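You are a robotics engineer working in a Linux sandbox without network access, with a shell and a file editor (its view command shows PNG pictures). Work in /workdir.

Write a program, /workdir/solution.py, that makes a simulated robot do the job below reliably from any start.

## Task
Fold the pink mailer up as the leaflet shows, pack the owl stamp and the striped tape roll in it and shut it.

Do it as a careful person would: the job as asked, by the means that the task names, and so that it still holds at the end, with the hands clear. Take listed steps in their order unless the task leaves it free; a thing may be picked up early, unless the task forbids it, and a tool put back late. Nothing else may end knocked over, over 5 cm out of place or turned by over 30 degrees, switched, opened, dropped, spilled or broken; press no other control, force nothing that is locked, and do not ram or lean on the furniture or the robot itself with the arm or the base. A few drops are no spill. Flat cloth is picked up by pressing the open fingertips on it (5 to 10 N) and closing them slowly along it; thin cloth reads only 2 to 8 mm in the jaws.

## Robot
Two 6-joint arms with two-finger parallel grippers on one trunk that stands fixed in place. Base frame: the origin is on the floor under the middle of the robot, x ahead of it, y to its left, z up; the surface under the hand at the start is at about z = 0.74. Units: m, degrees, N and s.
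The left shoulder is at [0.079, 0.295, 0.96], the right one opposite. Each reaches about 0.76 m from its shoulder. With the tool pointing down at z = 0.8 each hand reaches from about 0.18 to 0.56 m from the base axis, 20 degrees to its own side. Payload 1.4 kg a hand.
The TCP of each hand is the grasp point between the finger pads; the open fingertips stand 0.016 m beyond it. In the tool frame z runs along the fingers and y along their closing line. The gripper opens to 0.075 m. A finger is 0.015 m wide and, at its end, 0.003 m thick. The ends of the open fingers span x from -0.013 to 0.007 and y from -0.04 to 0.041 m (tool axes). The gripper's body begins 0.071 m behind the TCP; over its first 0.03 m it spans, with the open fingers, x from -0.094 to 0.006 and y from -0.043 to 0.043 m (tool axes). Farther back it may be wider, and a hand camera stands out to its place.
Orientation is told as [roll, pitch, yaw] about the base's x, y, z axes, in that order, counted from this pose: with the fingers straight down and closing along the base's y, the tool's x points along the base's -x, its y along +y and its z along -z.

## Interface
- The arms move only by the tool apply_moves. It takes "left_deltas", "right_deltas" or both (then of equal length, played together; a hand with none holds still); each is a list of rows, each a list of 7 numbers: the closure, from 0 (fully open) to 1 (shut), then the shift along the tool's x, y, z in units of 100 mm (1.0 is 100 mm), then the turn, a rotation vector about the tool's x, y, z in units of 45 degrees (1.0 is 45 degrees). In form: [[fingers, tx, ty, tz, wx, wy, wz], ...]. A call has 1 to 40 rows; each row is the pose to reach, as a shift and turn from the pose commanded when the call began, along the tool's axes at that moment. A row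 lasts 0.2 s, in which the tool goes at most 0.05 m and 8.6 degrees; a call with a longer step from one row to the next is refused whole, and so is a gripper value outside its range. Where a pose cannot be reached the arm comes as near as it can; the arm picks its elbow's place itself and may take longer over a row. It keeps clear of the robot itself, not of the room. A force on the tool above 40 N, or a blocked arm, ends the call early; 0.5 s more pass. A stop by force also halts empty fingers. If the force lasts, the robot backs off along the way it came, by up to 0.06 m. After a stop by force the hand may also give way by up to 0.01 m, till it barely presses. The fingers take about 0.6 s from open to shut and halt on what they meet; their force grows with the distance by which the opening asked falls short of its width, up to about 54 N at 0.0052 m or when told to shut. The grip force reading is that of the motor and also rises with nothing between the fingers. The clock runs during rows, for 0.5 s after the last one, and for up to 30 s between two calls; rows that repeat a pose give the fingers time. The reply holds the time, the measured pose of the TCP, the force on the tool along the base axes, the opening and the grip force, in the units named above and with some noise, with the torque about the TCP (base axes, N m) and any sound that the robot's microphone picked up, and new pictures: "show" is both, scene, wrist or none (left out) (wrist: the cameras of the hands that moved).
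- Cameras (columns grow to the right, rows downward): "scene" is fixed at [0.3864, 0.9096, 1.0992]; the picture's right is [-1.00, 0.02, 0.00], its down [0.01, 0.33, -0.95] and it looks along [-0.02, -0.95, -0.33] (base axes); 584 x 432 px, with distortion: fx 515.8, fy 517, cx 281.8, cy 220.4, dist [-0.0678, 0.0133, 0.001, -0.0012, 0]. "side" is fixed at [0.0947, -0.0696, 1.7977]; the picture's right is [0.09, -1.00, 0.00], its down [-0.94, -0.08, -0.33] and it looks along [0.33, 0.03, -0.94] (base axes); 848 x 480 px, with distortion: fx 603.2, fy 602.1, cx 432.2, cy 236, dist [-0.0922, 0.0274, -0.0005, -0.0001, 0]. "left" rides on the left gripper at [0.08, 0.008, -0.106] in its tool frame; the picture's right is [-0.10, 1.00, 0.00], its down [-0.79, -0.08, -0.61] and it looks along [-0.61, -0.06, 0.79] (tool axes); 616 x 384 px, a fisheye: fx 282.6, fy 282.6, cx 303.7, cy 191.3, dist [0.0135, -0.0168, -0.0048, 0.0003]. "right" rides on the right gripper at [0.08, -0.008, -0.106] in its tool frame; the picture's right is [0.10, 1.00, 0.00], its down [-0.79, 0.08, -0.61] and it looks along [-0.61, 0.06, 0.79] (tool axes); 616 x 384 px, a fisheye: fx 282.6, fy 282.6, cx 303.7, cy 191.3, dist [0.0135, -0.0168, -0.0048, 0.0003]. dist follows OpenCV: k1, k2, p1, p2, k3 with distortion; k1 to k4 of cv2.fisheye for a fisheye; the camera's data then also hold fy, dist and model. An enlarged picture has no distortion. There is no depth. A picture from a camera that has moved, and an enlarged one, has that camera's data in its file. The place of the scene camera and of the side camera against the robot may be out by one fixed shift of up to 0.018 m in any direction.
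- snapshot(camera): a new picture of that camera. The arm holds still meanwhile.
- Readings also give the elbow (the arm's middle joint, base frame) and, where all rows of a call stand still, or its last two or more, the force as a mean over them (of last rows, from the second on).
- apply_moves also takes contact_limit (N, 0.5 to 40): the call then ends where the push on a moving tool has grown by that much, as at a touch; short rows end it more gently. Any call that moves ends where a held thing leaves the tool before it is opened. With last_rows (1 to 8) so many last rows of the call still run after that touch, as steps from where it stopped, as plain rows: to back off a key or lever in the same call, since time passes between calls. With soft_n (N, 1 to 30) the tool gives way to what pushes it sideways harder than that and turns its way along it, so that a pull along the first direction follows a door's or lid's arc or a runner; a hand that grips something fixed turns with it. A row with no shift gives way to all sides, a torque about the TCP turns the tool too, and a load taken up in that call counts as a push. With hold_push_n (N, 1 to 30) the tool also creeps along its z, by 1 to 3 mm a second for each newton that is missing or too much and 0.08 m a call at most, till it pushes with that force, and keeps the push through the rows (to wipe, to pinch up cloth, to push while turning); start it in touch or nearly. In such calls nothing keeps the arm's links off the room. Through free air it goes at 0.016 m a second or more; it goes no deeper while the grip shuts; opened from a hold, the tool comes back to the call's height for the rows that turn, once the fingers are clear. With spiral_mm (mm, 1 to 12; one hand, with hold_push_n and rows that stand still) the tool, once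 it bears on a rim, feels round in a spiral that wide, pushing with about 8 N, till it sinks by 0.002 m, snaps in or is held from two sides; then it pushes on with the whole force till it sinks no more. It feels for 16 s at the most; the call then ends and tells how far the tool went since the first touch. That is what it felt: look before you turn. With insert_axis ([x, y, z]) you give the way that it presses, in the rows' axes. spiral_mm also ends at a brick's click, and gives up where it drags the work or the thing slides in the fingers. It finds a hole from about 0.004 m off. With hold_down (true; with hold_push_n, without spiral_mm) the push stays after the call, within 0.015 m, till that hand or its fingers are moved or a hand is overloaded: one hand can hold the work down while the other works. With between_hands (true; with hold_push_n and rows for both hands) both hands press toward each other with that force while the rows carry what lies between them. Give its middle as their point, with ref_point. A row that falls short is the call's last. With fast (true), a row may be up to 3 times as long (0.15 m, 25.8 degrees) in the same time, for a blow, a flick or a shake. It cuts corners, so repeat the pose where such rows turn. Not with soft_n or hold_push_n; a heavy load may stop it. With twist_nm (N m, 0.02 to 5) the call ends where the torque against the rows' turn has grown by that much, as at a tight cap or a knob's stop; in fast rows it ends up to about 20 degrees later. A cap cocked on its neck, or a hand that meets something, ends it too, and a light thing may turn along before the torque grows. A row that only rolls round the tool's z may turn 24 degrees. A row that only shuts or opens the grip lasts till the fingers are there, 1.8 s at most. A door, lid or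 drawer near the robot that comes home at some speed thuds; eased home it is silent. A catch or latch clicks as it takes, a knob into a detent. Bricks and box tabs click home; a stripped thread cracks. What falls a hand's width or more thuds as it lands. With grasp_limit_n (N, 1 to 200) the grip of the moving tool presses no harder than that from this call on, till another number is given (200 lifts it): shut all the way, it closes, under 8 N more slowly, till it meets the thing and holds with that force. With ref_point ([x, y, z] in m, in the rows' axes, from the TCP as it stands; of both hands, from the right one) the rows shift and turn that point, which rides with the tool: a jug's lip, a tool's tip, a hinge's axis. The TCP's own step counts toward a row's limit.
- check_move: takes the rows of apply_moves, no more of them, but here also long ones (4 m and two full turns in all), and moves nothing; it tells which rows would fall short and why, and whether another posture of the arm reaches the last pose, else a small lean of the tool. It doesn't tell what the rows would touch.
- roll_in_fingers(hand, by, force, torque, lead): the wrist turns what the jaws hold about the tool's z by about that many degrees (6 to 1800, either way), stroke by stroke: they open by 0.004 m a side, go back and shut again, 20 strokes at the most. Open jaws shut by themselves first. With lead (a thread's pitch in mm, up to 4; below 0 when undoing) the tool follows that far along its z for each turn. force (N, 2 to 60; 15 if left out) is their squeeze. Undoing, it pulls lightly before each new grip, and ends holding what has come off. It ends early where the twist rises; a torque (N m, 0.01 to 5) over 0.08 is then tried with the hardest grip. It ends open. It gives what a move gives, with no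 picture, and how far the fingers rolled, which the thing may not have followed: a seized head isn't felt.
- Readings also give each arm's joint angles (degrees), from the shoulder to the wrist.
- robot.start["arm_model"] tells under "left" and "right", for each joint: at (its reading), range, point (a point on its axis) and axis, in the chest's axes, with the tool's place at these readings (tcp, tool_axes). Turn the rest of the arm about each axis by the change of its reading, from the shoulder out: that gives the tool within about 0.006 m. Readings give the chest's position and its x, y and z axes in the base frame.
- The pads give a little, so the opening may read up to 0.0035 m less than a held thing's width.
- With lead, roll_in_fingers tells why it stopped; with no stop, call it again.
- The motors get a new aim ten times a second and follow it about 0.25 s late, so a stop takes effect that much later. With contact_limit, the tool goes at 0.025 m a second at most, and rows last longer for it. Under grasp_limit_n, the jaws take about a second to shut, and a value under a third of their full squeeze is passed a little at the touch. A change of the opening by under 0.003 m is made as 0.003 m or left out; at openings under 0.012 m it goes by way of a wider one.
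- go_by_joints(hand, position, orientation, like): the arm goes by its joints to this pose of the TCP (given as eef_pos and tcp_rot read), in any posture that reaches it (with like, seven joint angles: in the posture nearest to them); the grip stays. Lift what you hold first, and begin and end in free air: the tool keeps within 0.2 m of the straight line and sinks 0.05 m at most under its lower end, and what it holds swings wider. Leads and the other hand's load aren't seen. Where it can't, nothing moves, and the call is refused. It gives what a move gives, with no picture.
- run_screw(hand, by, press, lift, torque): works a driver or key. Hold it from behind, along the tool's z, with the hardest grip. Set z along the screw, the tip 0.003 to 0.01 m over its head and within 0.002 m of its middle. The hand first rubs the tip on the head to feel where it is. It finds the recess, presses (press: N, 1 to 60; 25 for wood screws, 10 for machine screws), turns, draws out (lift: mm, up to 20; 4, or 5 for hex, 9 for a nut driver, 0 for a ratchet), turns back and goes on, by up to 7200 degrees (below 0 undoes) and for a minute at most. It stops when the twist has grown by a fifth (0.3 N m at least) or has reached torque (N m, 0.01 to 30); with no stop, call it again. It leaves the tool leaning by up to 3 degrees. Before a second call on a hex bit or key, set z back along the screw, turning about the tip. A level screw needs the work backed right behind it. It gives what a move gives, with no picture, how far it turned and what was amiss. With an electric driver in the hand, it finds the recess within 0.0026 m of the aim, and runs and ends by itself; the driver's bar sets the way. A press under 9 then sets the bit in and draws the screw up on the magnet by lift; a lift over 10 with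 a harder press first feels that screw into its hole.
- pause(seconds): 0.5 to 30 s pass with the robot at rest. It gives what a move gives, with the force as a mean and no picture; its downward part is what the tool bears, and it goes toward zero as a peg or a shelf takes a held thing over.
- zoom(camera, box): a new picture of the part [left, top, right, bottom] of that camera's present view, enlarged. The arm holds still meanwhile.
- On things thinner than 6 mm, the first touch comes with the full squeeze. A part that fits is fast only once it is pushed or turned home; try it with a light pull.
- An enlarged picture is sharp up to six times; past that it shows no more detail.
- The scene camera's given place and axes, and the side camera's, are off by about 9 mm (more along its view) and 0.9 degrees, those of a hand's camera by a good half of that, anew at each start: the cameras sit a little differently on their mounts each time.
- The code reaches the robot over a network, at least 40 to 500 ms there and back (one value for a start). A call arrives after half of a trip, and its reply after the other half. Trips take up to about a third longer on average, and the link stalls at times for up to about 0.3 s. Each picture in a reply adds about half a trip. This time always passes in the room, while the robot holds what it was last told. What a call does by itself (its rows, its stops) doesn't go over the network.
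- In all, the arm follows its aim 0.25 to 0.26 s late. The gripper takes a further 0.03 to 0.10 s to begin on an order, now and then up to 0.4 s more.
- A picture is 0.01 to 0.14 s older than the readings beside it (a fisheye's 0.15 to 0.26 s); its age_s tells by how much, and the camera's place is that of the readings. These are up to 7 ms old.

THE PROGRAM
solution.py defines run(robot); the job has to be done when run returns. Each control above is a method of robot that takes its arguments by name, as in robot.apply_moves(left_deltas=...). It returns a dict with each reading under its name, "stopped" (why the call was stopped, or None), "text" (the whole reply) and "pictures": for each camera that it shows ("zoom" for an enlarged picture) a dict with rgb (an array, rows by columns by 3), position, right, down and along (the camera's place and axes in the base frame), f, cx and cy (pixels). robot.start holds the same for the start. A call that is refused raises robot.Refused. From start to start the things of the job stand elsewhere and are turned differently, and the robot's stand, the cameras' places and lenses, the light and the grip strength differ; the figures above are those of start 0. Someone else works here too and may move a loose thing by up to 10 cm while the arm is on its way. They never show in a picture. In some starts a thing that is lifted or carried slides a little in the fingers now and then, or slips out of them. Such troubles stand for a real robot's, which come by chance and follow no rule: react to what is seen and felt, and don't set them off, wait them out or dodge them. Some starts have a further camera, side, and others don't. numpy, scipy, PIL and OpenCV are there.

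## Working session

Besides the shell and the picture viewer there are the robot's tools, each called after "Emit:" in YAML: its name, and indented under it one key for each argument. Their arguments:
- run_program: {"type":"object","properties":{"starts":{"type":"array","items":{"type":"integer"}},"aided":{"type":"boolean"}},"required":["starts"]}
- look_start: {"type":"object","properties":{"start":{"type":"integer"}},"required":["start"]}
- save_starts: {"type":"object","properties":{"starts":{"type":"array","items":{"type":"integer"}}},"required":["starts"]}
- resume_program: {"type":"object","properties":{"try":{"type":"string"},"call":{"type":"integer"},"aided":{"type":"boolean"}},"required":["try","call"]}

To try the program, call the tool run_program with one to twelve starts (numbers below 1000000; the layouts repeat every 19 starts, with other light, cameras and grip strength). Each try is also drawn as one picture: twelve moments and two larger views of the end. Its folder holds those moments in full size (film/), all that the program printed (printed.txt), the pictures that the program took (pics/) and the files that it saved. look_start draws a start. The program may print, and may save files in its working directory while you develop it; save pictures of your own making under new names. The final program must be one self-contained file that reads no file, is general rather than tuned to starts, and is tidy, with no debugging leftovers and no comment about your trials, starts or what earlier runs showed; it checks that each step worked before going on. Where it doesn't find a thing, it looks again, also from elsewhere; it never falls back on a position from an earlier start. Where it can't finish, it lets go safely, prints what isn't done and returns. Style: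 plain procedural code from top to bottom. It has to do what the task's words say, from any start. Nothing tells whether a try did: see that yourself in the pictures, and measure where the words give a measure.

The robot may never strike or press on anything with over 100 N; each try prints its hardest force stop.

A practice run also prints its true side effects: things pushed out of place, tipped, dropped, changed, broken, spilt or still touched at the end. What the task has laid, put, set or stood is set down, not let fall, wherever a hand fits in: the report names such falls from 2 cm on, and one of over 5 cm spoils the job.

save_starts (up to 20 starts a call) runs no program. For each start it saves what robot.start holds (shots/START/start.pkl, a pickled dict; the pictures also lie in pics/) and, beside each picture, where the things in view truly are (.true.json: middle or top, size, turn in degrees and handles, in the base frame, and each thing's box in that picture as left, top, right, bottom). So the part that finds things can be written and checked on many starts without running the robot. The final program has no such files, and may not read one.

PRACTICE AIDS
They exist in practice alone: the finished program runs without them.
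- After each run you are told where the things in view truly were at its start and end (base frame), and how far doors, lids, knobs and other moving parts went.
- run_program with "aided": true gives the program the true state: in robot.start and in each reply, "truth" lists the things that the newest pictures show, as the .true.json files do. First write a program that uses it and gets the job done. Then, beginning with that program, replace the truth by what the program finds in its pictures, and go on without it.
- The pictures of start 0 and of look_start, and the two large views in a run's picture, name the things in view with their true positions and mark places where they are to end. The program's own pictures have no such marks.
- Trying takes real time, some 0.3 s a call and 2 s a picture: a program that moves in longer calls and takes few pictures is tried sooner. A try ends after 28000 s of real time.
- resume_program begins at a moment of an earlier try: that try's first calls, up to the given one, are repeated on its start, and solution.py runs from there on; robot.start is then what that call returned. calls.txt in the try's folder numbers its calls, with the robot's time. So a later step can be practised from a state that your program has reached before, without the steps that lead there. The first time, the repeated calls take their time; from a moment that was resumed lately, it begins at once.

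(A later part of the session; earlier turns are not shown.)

```bash
cd /workdir/dev/n; wc -l *.py; cat core.py
```

```text
   387 core.py
   364 core_old.py
    73 dbg.py
    13 dry.py
    58 e1.py
    31 fake.py
    14 ins.py
     4 lg.py
    89 model.py
   503 ops.py
   146 ops_old.py
     8 plans.py
    12 rs.py
    15 st1.py
    13 t.py
    21 t2.py
     7 t3.py
    38 t4.py
    11 t5.py
    15 t6.py
    26 t7.py
     2 t8.py
     4 t9.py
   148 vis.py
    21 why.py
   131 world.py
  2154 total
import re
from functools import partial
from itertools import product
from types import SimpleNamespace

import cv2
import numpy as np
from scipy.spatial import cKDTree
from scipy.spatial.transform import Rotation as Rot

HANDS = ('left', 'right')
OTHER = {'left': 'right', 'right': 'left'}
SIDE = {'left': -1, 'right': 1}
TABLE = 0.74
U, V, UP = np.eye(3)
NO_FORCE = np.zeros(3)
S = SimpleNamespace(carrying=None, clicks=0)


class Trouble(Exception):
    """A step did not go as planned."""


# ---------------------------------------------------------------- geometry

def unit(v):
    return np.asarray(v, float) / np.linalg.norm(v)


def cs(deg):
    return np.cos(np.radians(deg)), np.sin(np.radians(deg))


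def rotv(v):
    return cv2.Rodrigues(np.asarray(v, float))[0]


def rot(axis, deg):
    return rotv(unit(axis) * np.radians(deg))


def logr(R):
    return Rot.from_matrix(R).as_rotvec()


def T(p, R):
    M = np.eye(4)
    M[:3, :3], M[:3, 3] = R, p
    return M


def apply(M, P):
    return np.asarray(P) @ M[:3, :3].T + M[:3, 3]


def frame(z, x):
    """Tool axes with the fingers along z and the tool's x as near to x as can be."""
    z = unit(z)
    x = unit(x - z * (np.asarray(x) @ z))
    return np.c_[x, np.cross(z, x), z]


def blend(A, B, t):
    return T(A[:3, 3] * (1 - t) + B[:3, 3] * t, A[:3, :3] @ rotv(logr(A[:3, :3].T @ B[:3, :3]) * t))


def apart(A, B):
    return np.linalg.norm(A[:3, 3] - B[:3, 3]), np.degrees(np.linalg.norm(logr(A[:3, :3].T @ B[:3, :3])))


# ---------------------------------------------------------------- the arms

JOINTS = [0, 1, 3, 4, 5, 6]
STIFFNESS = np.array([80, 80, 80, 10, 10, 10.])
HALF_OPEN = 0.0375
MOST_LAG = 0.088
TIP = np.array([0.001, 0, 0.016])


def chain(axes, points, tool, q):
    """Tool poses, joint axes and joint points for rows of joint angles."""
    q = np.radians(np.atleast_2d(q))
    R, p = np.tile(np.eye(3), (len(q), 1, 1)), np.zeros((len(q), 3))
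    ax, pt = [], []
    for i in range(6):
        ax.append(R @ axes[i])
        pt.append(R @ points[i] + p)
        R = R @ Rot.from_rotvec(q[:, i:i + 1] * axes[i]).as_matrix()
        p = pt[-1] - R @ points[i]
    M = np.tile(np.eye(4), (len(q), 1, 1))
    M[:, :3, :3], M[:, :3, 3] = R, p
    return M @ tool, np.stack(ax, 1), np.stack(pt, 1)


def read_arms(start):
    """Both arm models, turned to all joints at zero."""
    S.arm = {}
    for h in HANDS:
        m, chest = start['arm_model'][h], np.array(start['chest position'])
        axes = np.array([unit(m['axis'][j]) for j in JOINTS])
        tool = T(m['tcp'] + chest, Rot.from_matrix(np.array(m['tool_axes']).T).as_matrix())
        M, ax, pt = chain(axes, np.array(m['point'])[JOINTS] + chest, tool, -np.array(m['at'])[JOINTS])
        S.arm[h] = SimpleNamespace(axes=ax[0], points=pt[0], tool=M[0], range=np.array(m['range'])[JOINTS])


def fk(h, q):
    a = S.arm[h]
    return chain(a.axes, a.points, a.tool, q)


def ik(h, G):
    """Elbow-up joint angles for a stack of tool poses; out of reach, the elbow comes out overstretched."""
    a, s = S.arm[h], SIDE[h]
    P = a.points
    wrist = np.array([P[5, 0], P[0, 1], P[5, 2]])
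    D = np.reshape(G, (-1, 4, 4)) @ np.linalg.inv(a.tool)
    W = D[:, :3, :3] @ wrist + D[:, :3, 3] - P[0]
    yaw = np.arctan2(W[:, 1], W[:, 0])
    M = Rot.from_rotvec(-yaw[:, None] * UP).as_matrix() @ D[:, :3, :3]
    pitch = np.arctan2(s * M[:, 0, 1], s * M[:, 2, 1])
    roll = np.arctan2(s * M[:, 1, 0], -s * M[:, 1, 2])
    upper, fore, link = [(b - c)[2] + 1j * (b - c)[0] for b, c in ((P[2], P[1]), (P[3], P[2]), (wrist, P[3]))]
    end = W[:, 2] + 1j * np.hypot(W[:, 0], W[:, 1]) - (P[1] - P[0]) @ [1j, 0, 1] - link * np.exp(1j * pitch)
    cosine = (abs(end) ** 2 - abs(upper) ** 2 - abs(fore) ** 2) / (2 * abs(upper) * abs(fore))
    elbow = np.arccos(np.clip(cosine, -1, 1)) - np.angle(fore / upper) - 2 * np.maximum(cosine - 1, 0)
    shoulder = np.angle(end / (upper + fore * np.exp(1j * elbow)))
    bend = np.angle(np.exp(1j * (pitch - shoulder - elbow)))
    return np.degrees(np.c_[s * yaw, shoulder, elbow, bend, np.arccos(np.clip(M[:, 1, 1], -1, 1)), roll])


def joints(h, reply=None):
    return np.array((reply or S.last)[h + '_joint angles'])[JOINTS]


def reading(h, reply=None):
    r = reply or S.last
    return T(r[h + '_eef_pos'], Rot.from_euler('xyz', r[h + '_tcp_rot'], degrees=True).as_matrix() * [-1, 1, -1])


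def true_pose(h, reply=None):
    """The tool's pose with the joint offsets that the cameras have found."""
    q = joints(h, reply)
    M = fk(h, [q, q + S.offset[h]])[0]
    return reading(h, reply) @ np.linalg.inv(M[0]) @ M[1]


def in_box(h, point=TIP):
    """Where a point of the tool is, in the mailer's frame."""
    return apply(np.linalg.inv(S.box) @ true_pose(h), point)


def way(place, R, grip, point=TIP, force=NO_FORCE):
    """A waypoint in the mailer's frame: the tool's point at that place, pushing with that force."""
    return SimpleNamespace(pose=T(place - R @ point, R), grip=grip, point=np.asarray(point), force=np.asarray(force, float))


def pushing(w, force):
    return SimpleNamespace(**{**vars(w), 'force': np.asarray(force, float)})


def shifted(w, by):
    return way(apply(w.pose, w.point) + by, w.pose[:3, :3], w.grip, w.point)


def corner(R, toward, grip=1., finger=None):
    """The corner of the fingertips that leads in a direction."""
    y = HALF_OPEN * (1 - grip)
    ys = (-y - 0.0025, y + 0.0025) if finger is None else (finger * y, finger * (y + 0.0025))
    C = np.array(list(product((-0.0046, 0.0065), ys, [0.016])))
    lead = C @ R.T @ toward
    weight = np.exp((lead - lead.max()) / 0.0004)
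    return weight @ C / weight.sum()


def aims(h, ways):
    """Joint angles at the waypoints, and the angles to command so that the soft joints give the forces there."""
    G = S.box @ np.array([w.pose for w in ways])
    q = ik(h, G)
    _, ax, pt = fk(h, q)
    at = np.array([apply(g, w.point) for g, w in zip(G, ways)])
    F = np.array([w.force for w in ways]) @ S.box[:3, :3].T
    return q, q - S.offset[h] + np.degrees(np.einsum('nji,ni->nj', np.cross(ax, at[:, None] - pt), F) / STIFFNESS)


# ---------------------------------------------------------------- room to move

FINGER_BALLS = np.array([(1, 1.5, 12, 4), (4, 4, -10, 5), (-16, 3, 0, 4), (-27, 5, -18, 6), (0, 8, -32, 9), (-48, 8, -34, 9),
                         (-70, 10, -46, 10), (-85, 11, -56, 10), (-4, 11, -56, 11), (-44, 11, -56, 11)]) / 1000
BODY_BALLS = np.array([(x, y, -83, 14) for x in (-8, -44, -80) for y in (-30, 0, 30)]
                      + [(-44, 0, -115, 29), (10, 0, -120, 10), (40, 0, -120, 10), (80, 0, -115, 20)]) / 1000
BALL_RADII = np.r_[np.tile(FINGER_BALLS[:, 3], 2), BODY_BALLS[:, 3], 0.045, 0.04, 0.04, 0.038, [0.033] * 4, 0.045, 0.05, [0.042] * 4]
EVERY_BALL = np.arange(len(BALL_RADII))
PAST_TIPS, PAST_FINGERS, PAST_HAND = np.delete(EVERY_BALL, [0, 1, 2, 10, 11, 12]), EVERY_BALL[20:], EVERY_BALL[33:]
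BEAM = np.array([[-0.1, -0.42, 0.8], [0.16, 0.42, 0.86]])


def balls(h, q, grip):
    """Centres of the spheres that stand for fingers, gripper, camera, wrist and forearm."""
    M, ax, pt = fk(h, q)
    gap = HALF_OPEN * (1 - np.broadcast_to(grip, len(M)))[:, None, None] * V
    fingers = FINGER_BALLS[:, :3] + gap
    local = np.concatenate([fingers, fingers * [1, -1, 1], np.tile(BODY_BALLS[:, :3], (len(M), 1, 1))], 1)
    arm = [pt[:, j] + k * ax[:, j] for j, k in ((4, -0.026), (4, 0.02), (3, -0.02), (3, 0.02))]
    forearm = pt[:, 2] - pt[:, 3]
    arm += [pt[:, 3] + t * (0.94 * forearm + 0.23 * np.cross(ax[:, 2], forearm)) for t in np.linspace(0.2, 0.95, 5)]
    arm += [pt[:, 2] + t * (pt[:, 1] - pt[:, 2]) for t in np.linspace(0, 0.8, 5)]
    return np.concatenate([local @ M[:, :3, :3].transpose(0, 2, 1) + M[:, None, :3, 3], np.stack(arm, 1)], 1)


def joint_room(h, q):
    """Distance from the joints' ends, at 2 mm a degree."""
    lo, hi = S.arm[h].range.T
    return 0.002 * np.minimum(q - lo - [0, 0, 14, 0, 8, 0], hi - q - [0, 0, 0, 0, 8, 0]).min()


def beam_room(B):
    out = np.maximum(BEAM[0] - B, B - BEAM[1])
    return (np.linalg.norm(np.maximum(out, 0), axis=-1) + np.minimum(out.max(-1), 0) - BALL_RADII).min()


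def thing_room(B, things, which):
    """Distance of some of the spheres from the table and from points on things."""
    B = B[:, which]
    return (np.minimum(B[..., 2] - TABLE, things.query(B, distance_upper_bound=0.1)[0]) - BALL_RADII[which]).min()


def arm_room(A, B):
    """Distance between the arms, row by row."""
    return (np.linalg.norm(A[:, :, None] - B[:, None], axis=-1) - BALL_RADII[:, None] - BALL_RADII).min()


def balls_now(h):
    return balls(h, np.array([joints(h) + S.offset[h], ik(h, S.command[h])[0]]), S.grip[h])


def options(make, choices, things, handled=None, which=PAST_FINGERS, hands=HANDS):
    """The ways of doing a step, each with the room that it leaves; only some spheres have to shun what is handled."""
    found = []
    for choice in choices:
        ways, cost = make(*choice)
        for h in hands if ways else ():
            q, told = aims(h, ways)
            room = min(joint_room(h, q - S.offset[h]), joint_room(h, told))
            if room > 0:
                B, C = np.split(balls(h, np.r_[q, told + S.offset[h]], [w.grip for w in ways] * 2), 2)
                room = min(room, beam_room(B), beam_room(C), thing_room(B, things, PAST_TIPS) + 0.006)
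                room = min(room, 2 * (MOST_LAG - np.linalg.norm(B[:, 1] - C[:, 1], axis=1).max()))
                room = min(room, thing_room(B, cKDTree(handled), which)) if handled is not None else room
                found.append(SimpleNamespace(hand=h, ways=ways, cost=cost, room=room, balls=B, told=C, again=partial(make, *choice)))
    return found


def merit(room, cost):
    return min(room, 0.02) + 0.15 * min(room, 0.05) - cost


def best(workers, helpers=None):
    """The roomiest option, or the roomiest pair of a working and a helping hand."""
    def ranked(some):
        return sorted((o for o in some if o.room > 0), key=lambda o: -merit(o.room, o.cost))
    found, top = None, -np.inf
    helpers = None if helpers is None else ranked(helpers)
    for a in ranked(workers)[:60]:
        for b in [None] if helpers is None else [b for b in helpers if b.hand != a.hand][:60]:
            room, cost = (a.room, a.cost) if b is None else (min(a.room, b.room), a.cost + b.cost)
            if b is not None and merit(room, cost) > top:
                room = min(room, arm_room(a.balls, b.balls[-1:]), arm_room(a.told, b.told[-1:]) - 0.005)
            if room > 0 and merit(room, cost) > top:
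                found, top, S.room = a if b is None else (a, b), merit(room, cost), room
    if found is None:
        raise Trouble('no room for the hands')
    return found


# ---------------------------------------------------------------- moving

def note(reply):
    if 'left_eef_pos' in reply:
        S.last = reply
    S.clicks += 'click' in reply['text']
    return reply


def play(poses, grips, **settings):
    """Sends commanded poses row by row; raises Trouble where the robot does not get through."""
    done, count = 0, len(next(iter(poses.values())))
    while done < count:
        rows, part = {}, slice(done, done + 40)
        for h in poses:
            steps = np.linalg.inv(S.command[h]) @ np.array(poses[h][part])
            rows[h + '_deltas'] = np.c_[grips[h][part], steps[:, :3, 3] * 10, np.degrees(logr(steps[:, :3, :3])) / 45].tolist()
        reply = note(S.robot.apply_moves(**rows, **settings))
        short = reply['stopped'] or re.search(r'out of reach.*', reply['text'])
        row = re.search(r'row (\d+)', reply['stopped'] or '')
        done = min(count, done + (int(row[1]) if row else 40))
        for h in poses:
            S.command[h], S.grip[h] = poses[h][done - 1], grips[h][done - 1]
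        if short:
            wanted, S.command = S.command, {h: reading(h) for h in HANDS}
            if S.carrying or 'left the tool' not in str(short):
                raise Trouble('a move was cut short: %s' % (reply['stopped'] or short[0]))
            steps = np.linspace(0, 1, 5)[1:]
            play({h: [blend(S.command[h], wanted[h], t) for t in steps] for h in HANDS}, {h: [S.grip[h]] * len(steps) for h in HANDS})


def follow(step=0.02, turn=6., rest=0, limit=None, **ways):
    """Moves one or both hands through waypoints, together; step and turn are the most per row."""
    ways = {h: w if isinstance(w, list) else [w] for h, w in ways.items()}
    goals, poses, grips = {}, {}, {}
    for h, W in ways.items():
        q, told = aims(h, W)
        goals[h] = S.box @ np.array([w.pose for w in W]) @ np.linalg.inv(fk(h, q)[0]) @ fk(h, told + S.trim[h])[0]
        poses[h], grips[h] = [S.command[h]], [S.grip[h]]
    for k in range(max(map(len, ways.values()))):
        ends = {h: min(k, len(ways[h]) - 1) for h in ways}
        gaps = np.array([apart(poses[h][-1], goals[h][ends[h]]) for h in ways])
        n = max(1, int(np.ceil((gaps / [step, turn]).max())))
        for h, j in ends.items():
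            begin = poses[h][-1]
            poses[h] += [blend(begin, goals[h][j], (i + 1) / n) for i in range(n)]
            grips[h] += list(np.linspace(grips[h][-1], ways[h][j].grip, n + 1)[1:])
    play({h: p[1:] + p[-1:] * rest for h, p in poses.items()}, {h: g[1:] + g[-1:] * rest for h, g in grips.items()},
         **({} if limit is None else {'grasp_limit_n': limit}))


def retrim(h, w, gain=1., most=3.):
    """Takes what the joints fall short of a waypoint into the next commands; gives the miss of its point."""
    short = aims(h, [w])[0][0] - ik(h, true_pose(h))[0]
    S.trim[h] = np.clip(S.trim[h] + gain * short, -most, most)
    return np.linalg.norm(in_box(h, w.point) - apply(w.pose, w.point))


def settle(h, w, within=0.001):
    """Brings a hand to a waypoint in free air, against the joints' friction."""
    for _ in range(4):
        follow(rest=1, **{h: w})
        if np.linalg.norm(in_box(h, w.point) - apply(w.pose, w.point)) < within:
            return
        retrim(h, w)


def track(h, ways, step=0.005):
    """Follows waypoints one by one, making up for what the hand falls short of each."""
    for w in ways:
        follow(step, 4, **{h: w})
        line('t %s' % np.round(apply(w.pose, w.point) * 1000), h, w.point)  #D
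        if retrim(h, w, 0.7, np.array([2.5, 2.5, 2.5, 7, 7, 7])) > 0.016:
            raise Trouble('the %s hand is held up' % h)


def travel(h, goal, grip=None):
    """Takes a hand through free air to a waypoint or to joint angles, by the shortest roomy way."""
    begin, S.trim[h] = ik(h, S.command[h])[0], np.zeros(6)
    end, grip = (goal, S.grip[h] if grip is None else grip) if isinstance(goal, np.ndarray) else (aims(h, [goal])[1][0], goal.grip)
    things, other = obstacles(), balls_now(OTHER[h])

    def room(q):
        B = np.concatenate([balls(h, q + S.offset[h], g) for g in {grip, S.grip[h]}])
        return min(thing_room(B, things, EVERY_BALL), beam_room(B), arm_room(B, other[:1]), arm_room(B, other[1:]))

    def line(a, b):
        ends = fk(h, [a, b])[0]
        return np.linspace(a, b, 2 + int(max(np.abs(a - b).max() / 4, *np.divide(apart(*ends), [0.015, 5]))))[1:]

    need = min(0.02, room(np.array([begin, end])) - 0.003)
    dice = np.random.default_rng(0)
    lo, hi = S.arm[h].range.T
    middle = (begin + end) / 2 + dice.normal(size=(400, 6)) * [20, 25, 20, 20, 20, 20] * dice.uniform(0.1, 1.2, (400, 1))
    middle = np.clip(middle, lo + 12, hi - 12)
    routes = [[begin, m, end] for m in [(begin + end) / 2, *middle]]
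    routes += [[begin, begin + m - routes[0][1], end + m - routes[0][1], end] for m in middle]
    for route in sorted(routes, key=lambda r: np.linalg.norm(np.diff(r, axis=0) * [2, 2, 2, 1, 1, 0.5], axis=1).sum()):
        if len(route) > 3 and joint_room(h, np.array(route[1:-1])) < 0.01 or room(np.array(route[1:-1])) < need:
            continue
        path = np.concatenate([line(a, b) for a, b in zip(route, route[1:])])
        if room(path) >= need:
            break
    else:
        raise Trouble('no free way for the %s hand' % h)
    poses, M = [S.command[h]], fk(h, path)[0]
    for here, ahead in zip(M, [*M[1:], None]):
        while (np.divide(apart(poses[-1], here), [0.045, 8.]) > 1).any():
            poses.append(blend(poses[-1], here, 0.9 / np.divide(apart(poses[-1], here), [0.045, 8.]).max()))
        if ahead is None or (np.divide(apart(poses[-1], ahead), [0.04, 8.]) > 1).any():
            poses.append(here)
    poses = poses[1:] + poses[-1:]
    play({h: poses}, {h: [grip] * len(poses)})
```

```bash
cd /workdir/dev/n; cat model.py world.py
```

```text
# ---------------------------------------------------------------- the mailer

HALF = 0.0015


def make_panels():
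    """The blank's panels as it lies flat: u to the right, v toward the lid, from the middle of the base."""
    panels = {}

    def add(name, parent, hinge, out, outline):
        outline, out = np.array(outline) / 1000, np.asarray(out, float)
        if cv2.contourArea(outline.astype(np.float32), True) < 0:
            outline = outline[::-1]
        hull = cv2.convexHull(outline.astype(np.float32))[:, 0].astype(float)
        normals = np.array([unit([e[1], -e[0]]) for e in np.roll(hull, -1, 0) - hull])
        grid = np.stack(np.meshgrid(*[np.linspace(a, b, 2 + int((b - a) / 0.009)) for a, b in zip(hull.min(0), hull.max(0))]), -1).reshape(-1, 2)
        limits, reach = np.sum(hull * normals, 1), outline @ out[:2] - hinge / 1000
        dots = np.r_[grid[(grid @ normals.T - limits).max(1) < 1e-4], hull]
        panels[name] = SimpleNamespace(parent=parent, hinge=out * hinge / 1000 + HALF * UP, out=out, axis=np.cross(out, UP),
                                       length=reach.max(), width=np.ptp(outline[reach < 1e-4] @ out[1::-1]), outline=outline, normals=normals, limits=limits,
                                       dots=np.c_[dots, np.full(len(dots), HALF)], chain=panels[parent].chain + [name] if parent else [])

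    def mirrored(half):
        return half + [(-u, v) for u, v in half[::-1]]

    add('base', None, 0, V, mirrored([(88.3, -51.6), (88.3, 51.6)]))
    add('front wall', 'base', 51.6, -V, mirrored([(4, -104.5), (8.5, -108), (10.5, -114.3), (85, -114.3), (85, -51.6)]))
    add('back wall', 'base', 51.6, V, mirrored([(85, 51.6), (85, 114.5)]))
    add('lid', 'back wall', 114.5, V, mirrored([(76.5, 114.5), (76.5, 213.5)]))
    add('tuck flap', 'lid', 213.5, V, mirrored([(72.5, 213.5), (72.5, 249), (70.8, 257), (66, 264), (59, 268.7), (51, 270.3)]))
    ear = np.array([(85, 54.7), (128, 54.7), (131.7, 58.5), (131.7, 96.5), (107.5, 110.5), (85, 112)])
    wing = np.array([(76.5, 117), (85, 117.5), (95, 121), (104, 127), (112, 135), (120, 145), (130.5, 159), (130.5, 187.5), (76.5, 206.5)])
    for side, s in SIDE.items():
        def strip(near, wide, far, narrow):
            return [(s * near, -wide), (s * far, -narrow), (s * far, narrow), (s * near, wide)]
        add(side + ' front ear', 'front wall', 85, s * U, ear * [s, -1])
        add(side + ' back ear', 'back wall', 85, s * U, ear * [s, 1])
        add(side + ' outer wall', 'base', 88.3, s * U, strip(88.3, 52.7, 151.3, 52.7))
        add(side + ' wall top', side + ' outer wall', 151.3, s * U, strip(151.3, 48.9, 158, 48.7))
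        add(side + ' inner wall', side + ' wall top', 158, s * U, strip(158, 48.7, 218.5, 45.7))
        add(side + ' lid wing', 'lid', 76.5, s * U, wing * [s, 1])
    return panels


def make_edges():
    """Points along the panels' edges, their directions, their panels and the crease that each lies on."""
    found = []
    for i, (name, p) in enumerate(PANELS.items()):
        for a, b in zip(p.outline, np.roll(p.outline, -1, 0)):
            n, along = max(1, int(np.linalg.norm(b - a) / 0.004)), np.r_[unit(b - a), 0]
            for t in (np.arange(n) + 0.5) / n:
                x = np.r_[a + (b - a) * t, HALF]
                creases = [j for j, (other, q) in enumerate(PANELS.items())
                           if q.parent and name in (other, q.parent) and abs(along @ q.axis) > 0.99 and abs((x - q.hinge) @ q.out) < 1e-4]
                if abs(x[0]) < 0.218 or abs(x[1]) > 0.012:
                    found.append((x, along, i, creases[0] if creases else 0))
    return [np.array(column) for column in zip(*found)]


PANELS = make_panels()
HINGES = list(PANELS)[1:]
MOVES_WITH = np.array([[k in p.chain for k in HINGES] for p in PANELS.values()])
EDGE_POINTS, EDGE_ALONG, EDGE_PANEL, EDGE_CREASE = make_edges()


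def panel_frames(box, angles):
    frames = {'base': box}
    for name in HINGES:
        p = PANELS[name]
        R = rot(p.axis, angles[name])
        frames[name] = frames[p.parent] @ T(p.hinge - R @ p.hinge, R)
    return frames


def card_points(names, **angles):
    frames = panel_frames(S.box, {**S.angles, **angles})
    return np.concatenate([np.zeros((0, 3))] + [apply(frames[k], PANELS[k].dots) for k in names])


def carried(name):
    """A panel and those that hang on it."""
    return [k for k, p in PANELS.items() if name in p.chain]


def obstacles(without=(), *more, **angles):
    """Points on the mailer and on the things around it."""
    return cKDTree(np.concatenate([S.room_points, card_points([k for k in PANELS if k not in without], **angles), *more]))


# ---------------------------------------------------------------- keeping track

SLOTS = {name: slice(6 * i, 6 * i + 6) for i, name in enumerate(('box', 'left', 'right', 'scene', 'side'))}
FIRST_HINGE = 30
STATES = FIRST_HINGE + len(HINGES)


def set_up(robot):
    """The filter holds the mailer's place and folds, the arms' joint offsets and the fixed cameras' errors."""
    S.robot, S.last = robot, robot.start
    read_arms(robot.start)
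    S.command = {h: reading(h) for h in HANDS}
    S.grip = {h: float(np.clip(1 - robot.start[h + '_opening'] / (2 * HALF_OPEN), 0, 1)) for h in HANDS}
    S.fixed = {k: pic for k, pic in robot.start['pictures'].items() if k not in HANDS}
    S.angles, S.offset = dict.fromkeys(HINGES, 0.), {k: np.zeros(6) for k in list(SLOTS)[1:]}
    S.holding = dict.fromkeys(HANDS)
    S.seen_at, S.trim = {h: joints(h) for h in HANDS}, {h: np.zeros(6) for h in HANDS}
    S.mount = {h: find_mount(h, robot.start)[0] for h in HANDS}
    arm, camera = np.radians([0.8, 0.8, 0.8, 2.5, 2.5, 3.5]), np.repeat([0.012, np.radians(0.8)], 3)
    S.spread = np.diag(np.r_[0.02, 0.02, 0.002, 1e-4, 1e-4, 0.05, arm, arm, camera, camera, np.full(len(HINGES), 0.002)] ** 2)


def loosen(shift, turn):
    """The mailer may have slid by about this much."""
    S.spread[[0, 1, 5], [0, 1, 5]] += np.array([shift, shift, np.radians(turn)]) ** 2


def expect(name, angle, spread):
    i = FIRST_HINGE + HINGES.index(name)
    S.spread[i, :] = S.spread[:, i] = 0
    S.spread[i, i], S.angles[name] = np.radians(spread) ** 2, float(angle)


def place_camera(view):
    if view.name in HANDS:
        camera = true_pose(view.name, view.reply) @ S.mount[view.name]
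    else:
        camera, fixed = given_pose(view.pic), S.offset[view.name]
        camera = nudged(camera, fixed)
    view.camera = nudged(camera, view.error)


def view_of(name, pic, reply):
    arms = [balls(h, joints(h, reply) + S.offset[h], 1 - reply[h + '_opening'] / (2 * HALF_OPEN))[0] for h in HANDS]
    view = SimpleNamespace(name=name, pic=pic, reply=reply, features=features(pic), error=np.zeros(6), arms=np.concatenate(arms))
    place_camera(view)
    return view


def picture(name, middle=(0, 0.02, 0.03), radius=0.2):
    """A new view; that of a fixed camera is enlarged round a point in the mailer's frame."""
    if name in HANDS:
        return view_of(name, note(S.robot.snapshot(camera=name))['pictures'][name], S.last)
    pic, point = S.fixed[name], apply(S.box, middle)
    size = np.array(pic['rgb'].shape[1::-1])
    half = np.minimum(pic['f'] * radius / np.linalg.norm(point - pic['position']) * size / size[1], size / 2)
    centre = np.clip(project(pic, nudged(given_pose(pic), S.offset[name]), point)[0], half, size - half)
    return view_of(name, note(S.robot.zoom(camera=name, box=[int(x) for x in (*centre - half, *centre + half)]))['pictures']['zoom'], S.last)


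def edge_rows(view, reach, columns, own):
    """The misfits of the mailer's edges in a view, and how they change with what the filter holds."""
    e = visible_edges(view, S.box, S.angles)
    if not len(e.points):
        return None
    scale = np.clip(np.median(np.linalg.norm(e.slopes, axis=(1, 2))) / 1800, 0.6, 2)
    offset, weight = match_edges(view, e, max(3, int(reach * scale)), reach > 10)
    g, P = np.einsum('ni,nij->nj', e.normal, e.slopes), e.points
    J = np.zeros((len(P), columns))
    J[:, SLOTS['box']] = np.c_[g, np.cross(P - S.box[:3, 3], g)]
    J[:, own] = J[:, SLOTS[view.name]] = -np.c_[g, np.cross(P - view.camera[:3, 3], g)]
    if view.name in HANDS:
        _, axes, points = fk(view.name, joints(view.name, view.reply) + S.offset[view.name])
        J[:, SLOTS[view.name]] = np.array([-np.cross(P - p, g) @ a for a, p in zip(axes[0], points[0])]).T
    for k, name in enumerate(HINGES):
        M, p = e.frames[name], PANELS[name]
        J[:, FIRST_HINGE + k] = MOVES_WITH[e.panel, k] * (np.cross(P - apply(M, p.hinge), g) @ M[:3, :3] @ p.axis)
    noise = np.hypot(0.6, np.linalg.norm(g, axis=1) * np.where(e.crease, 0.0012, 0.0005))
    return J, offset, weight, noise, np.maximum(noise * 1.5, reach * scale / 5), e.panel


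def observe(views, reaches=(14, 9, 6, 4, 3)):
    """One filter update from some views; gives the share of the expected edges that were found."""
    for view in views:
        if view.name in HANDS:
            h, q = view.name, joints(view.name, view.reply)
            moved, S.seen_at[h] = min(np.linalg.norm(q - S.seen_at[h]), 90), q
            S.spread[SLOTS[h], SLOTS[h]] += np.diag(np.radians(np.array([0.3, 0.5, 0.5, 1, 1, 1]) * (0.03 + moved / 150)) ** 2)
    n, own = STATES + 6 * len(views), [slice(STATES + 6 * j, STATES + 6 * j + 6) for j in range(len(views))]
    prior = np.diag(np.r_[np.zeros(STATES), np.tile(np.repeat([0.0003, 0.001], 3), len(views)) ** -2])
    prior[:STATES, :STATES] = np.linalg.inv(S.spread)
    x = np.zeros(n)
    for reach in reaches:
        rows = [r for r in (edge_rows(view, reach, n, slot) for view, slot in zip(views, own)) if r]
        if not rows:
            return 0.
        (J, offset, weight, noise, tolerance, panel), dx = map(np.concatenate, zip(*rows)), np.zeros(n)
        for i in range(6):
            w = weight / (1 + ((offset - J @ dx) / (tolerance * max(1, 3 - i))) ** 2) ** 2 / noise ** 2 / 6
            information = J.T @ (J * w[:, None]) + prior
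            dx = np.linalg.solve(information, J.T @ (w * offset) - prior @ x)
        x += dx
        S.box = nudged(S.box, dx)
        for name in S.offset:
            S.offset[name] = S.offset[name] + (np.degrees if name in HANDS else np.asarray)(dx[SLOTS[name]])
        for name, change in zip(HINGES, np.degrees(dx[FIRST_HINGE:])):
            S.angles[name] += change
        for view, slot in zip(views, own):
            view.error = view.error + dx[slot]
            place_camera(view)
    spread = np.linalg.inv(information)[:STATES, :STATES]
    S.spread = (spread + spread.T) / 2
    return np.mean((weight > 0) & (np.abs(offset - J @ dx) < 2 * noise))


def agreement(view, angles, name):
    """How much of a flap's outline shows in a view if the folds stand at these angles."""
    e = visible_edges(view, S.box, angles, MOVES_WITH[:, HINGES.index(name)])
    if not len(e.points):
        return 0.
    offset, weight = match_edges(view, e, 4)
    return np.sum(weight * np.exp(-0.5 * (offset / 2.5) ** 2))


def scan(views, name, low, high):
    """Finds a fold's angle within a range."""
    angles = np.arange(low, high + 0.1, 2.)
    scores = [sum(agreement(view, {**S.angles, name: a}, name) for view in views) for a in angles]
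    expect(name, angles[np.argmax(scores)], 3)
```

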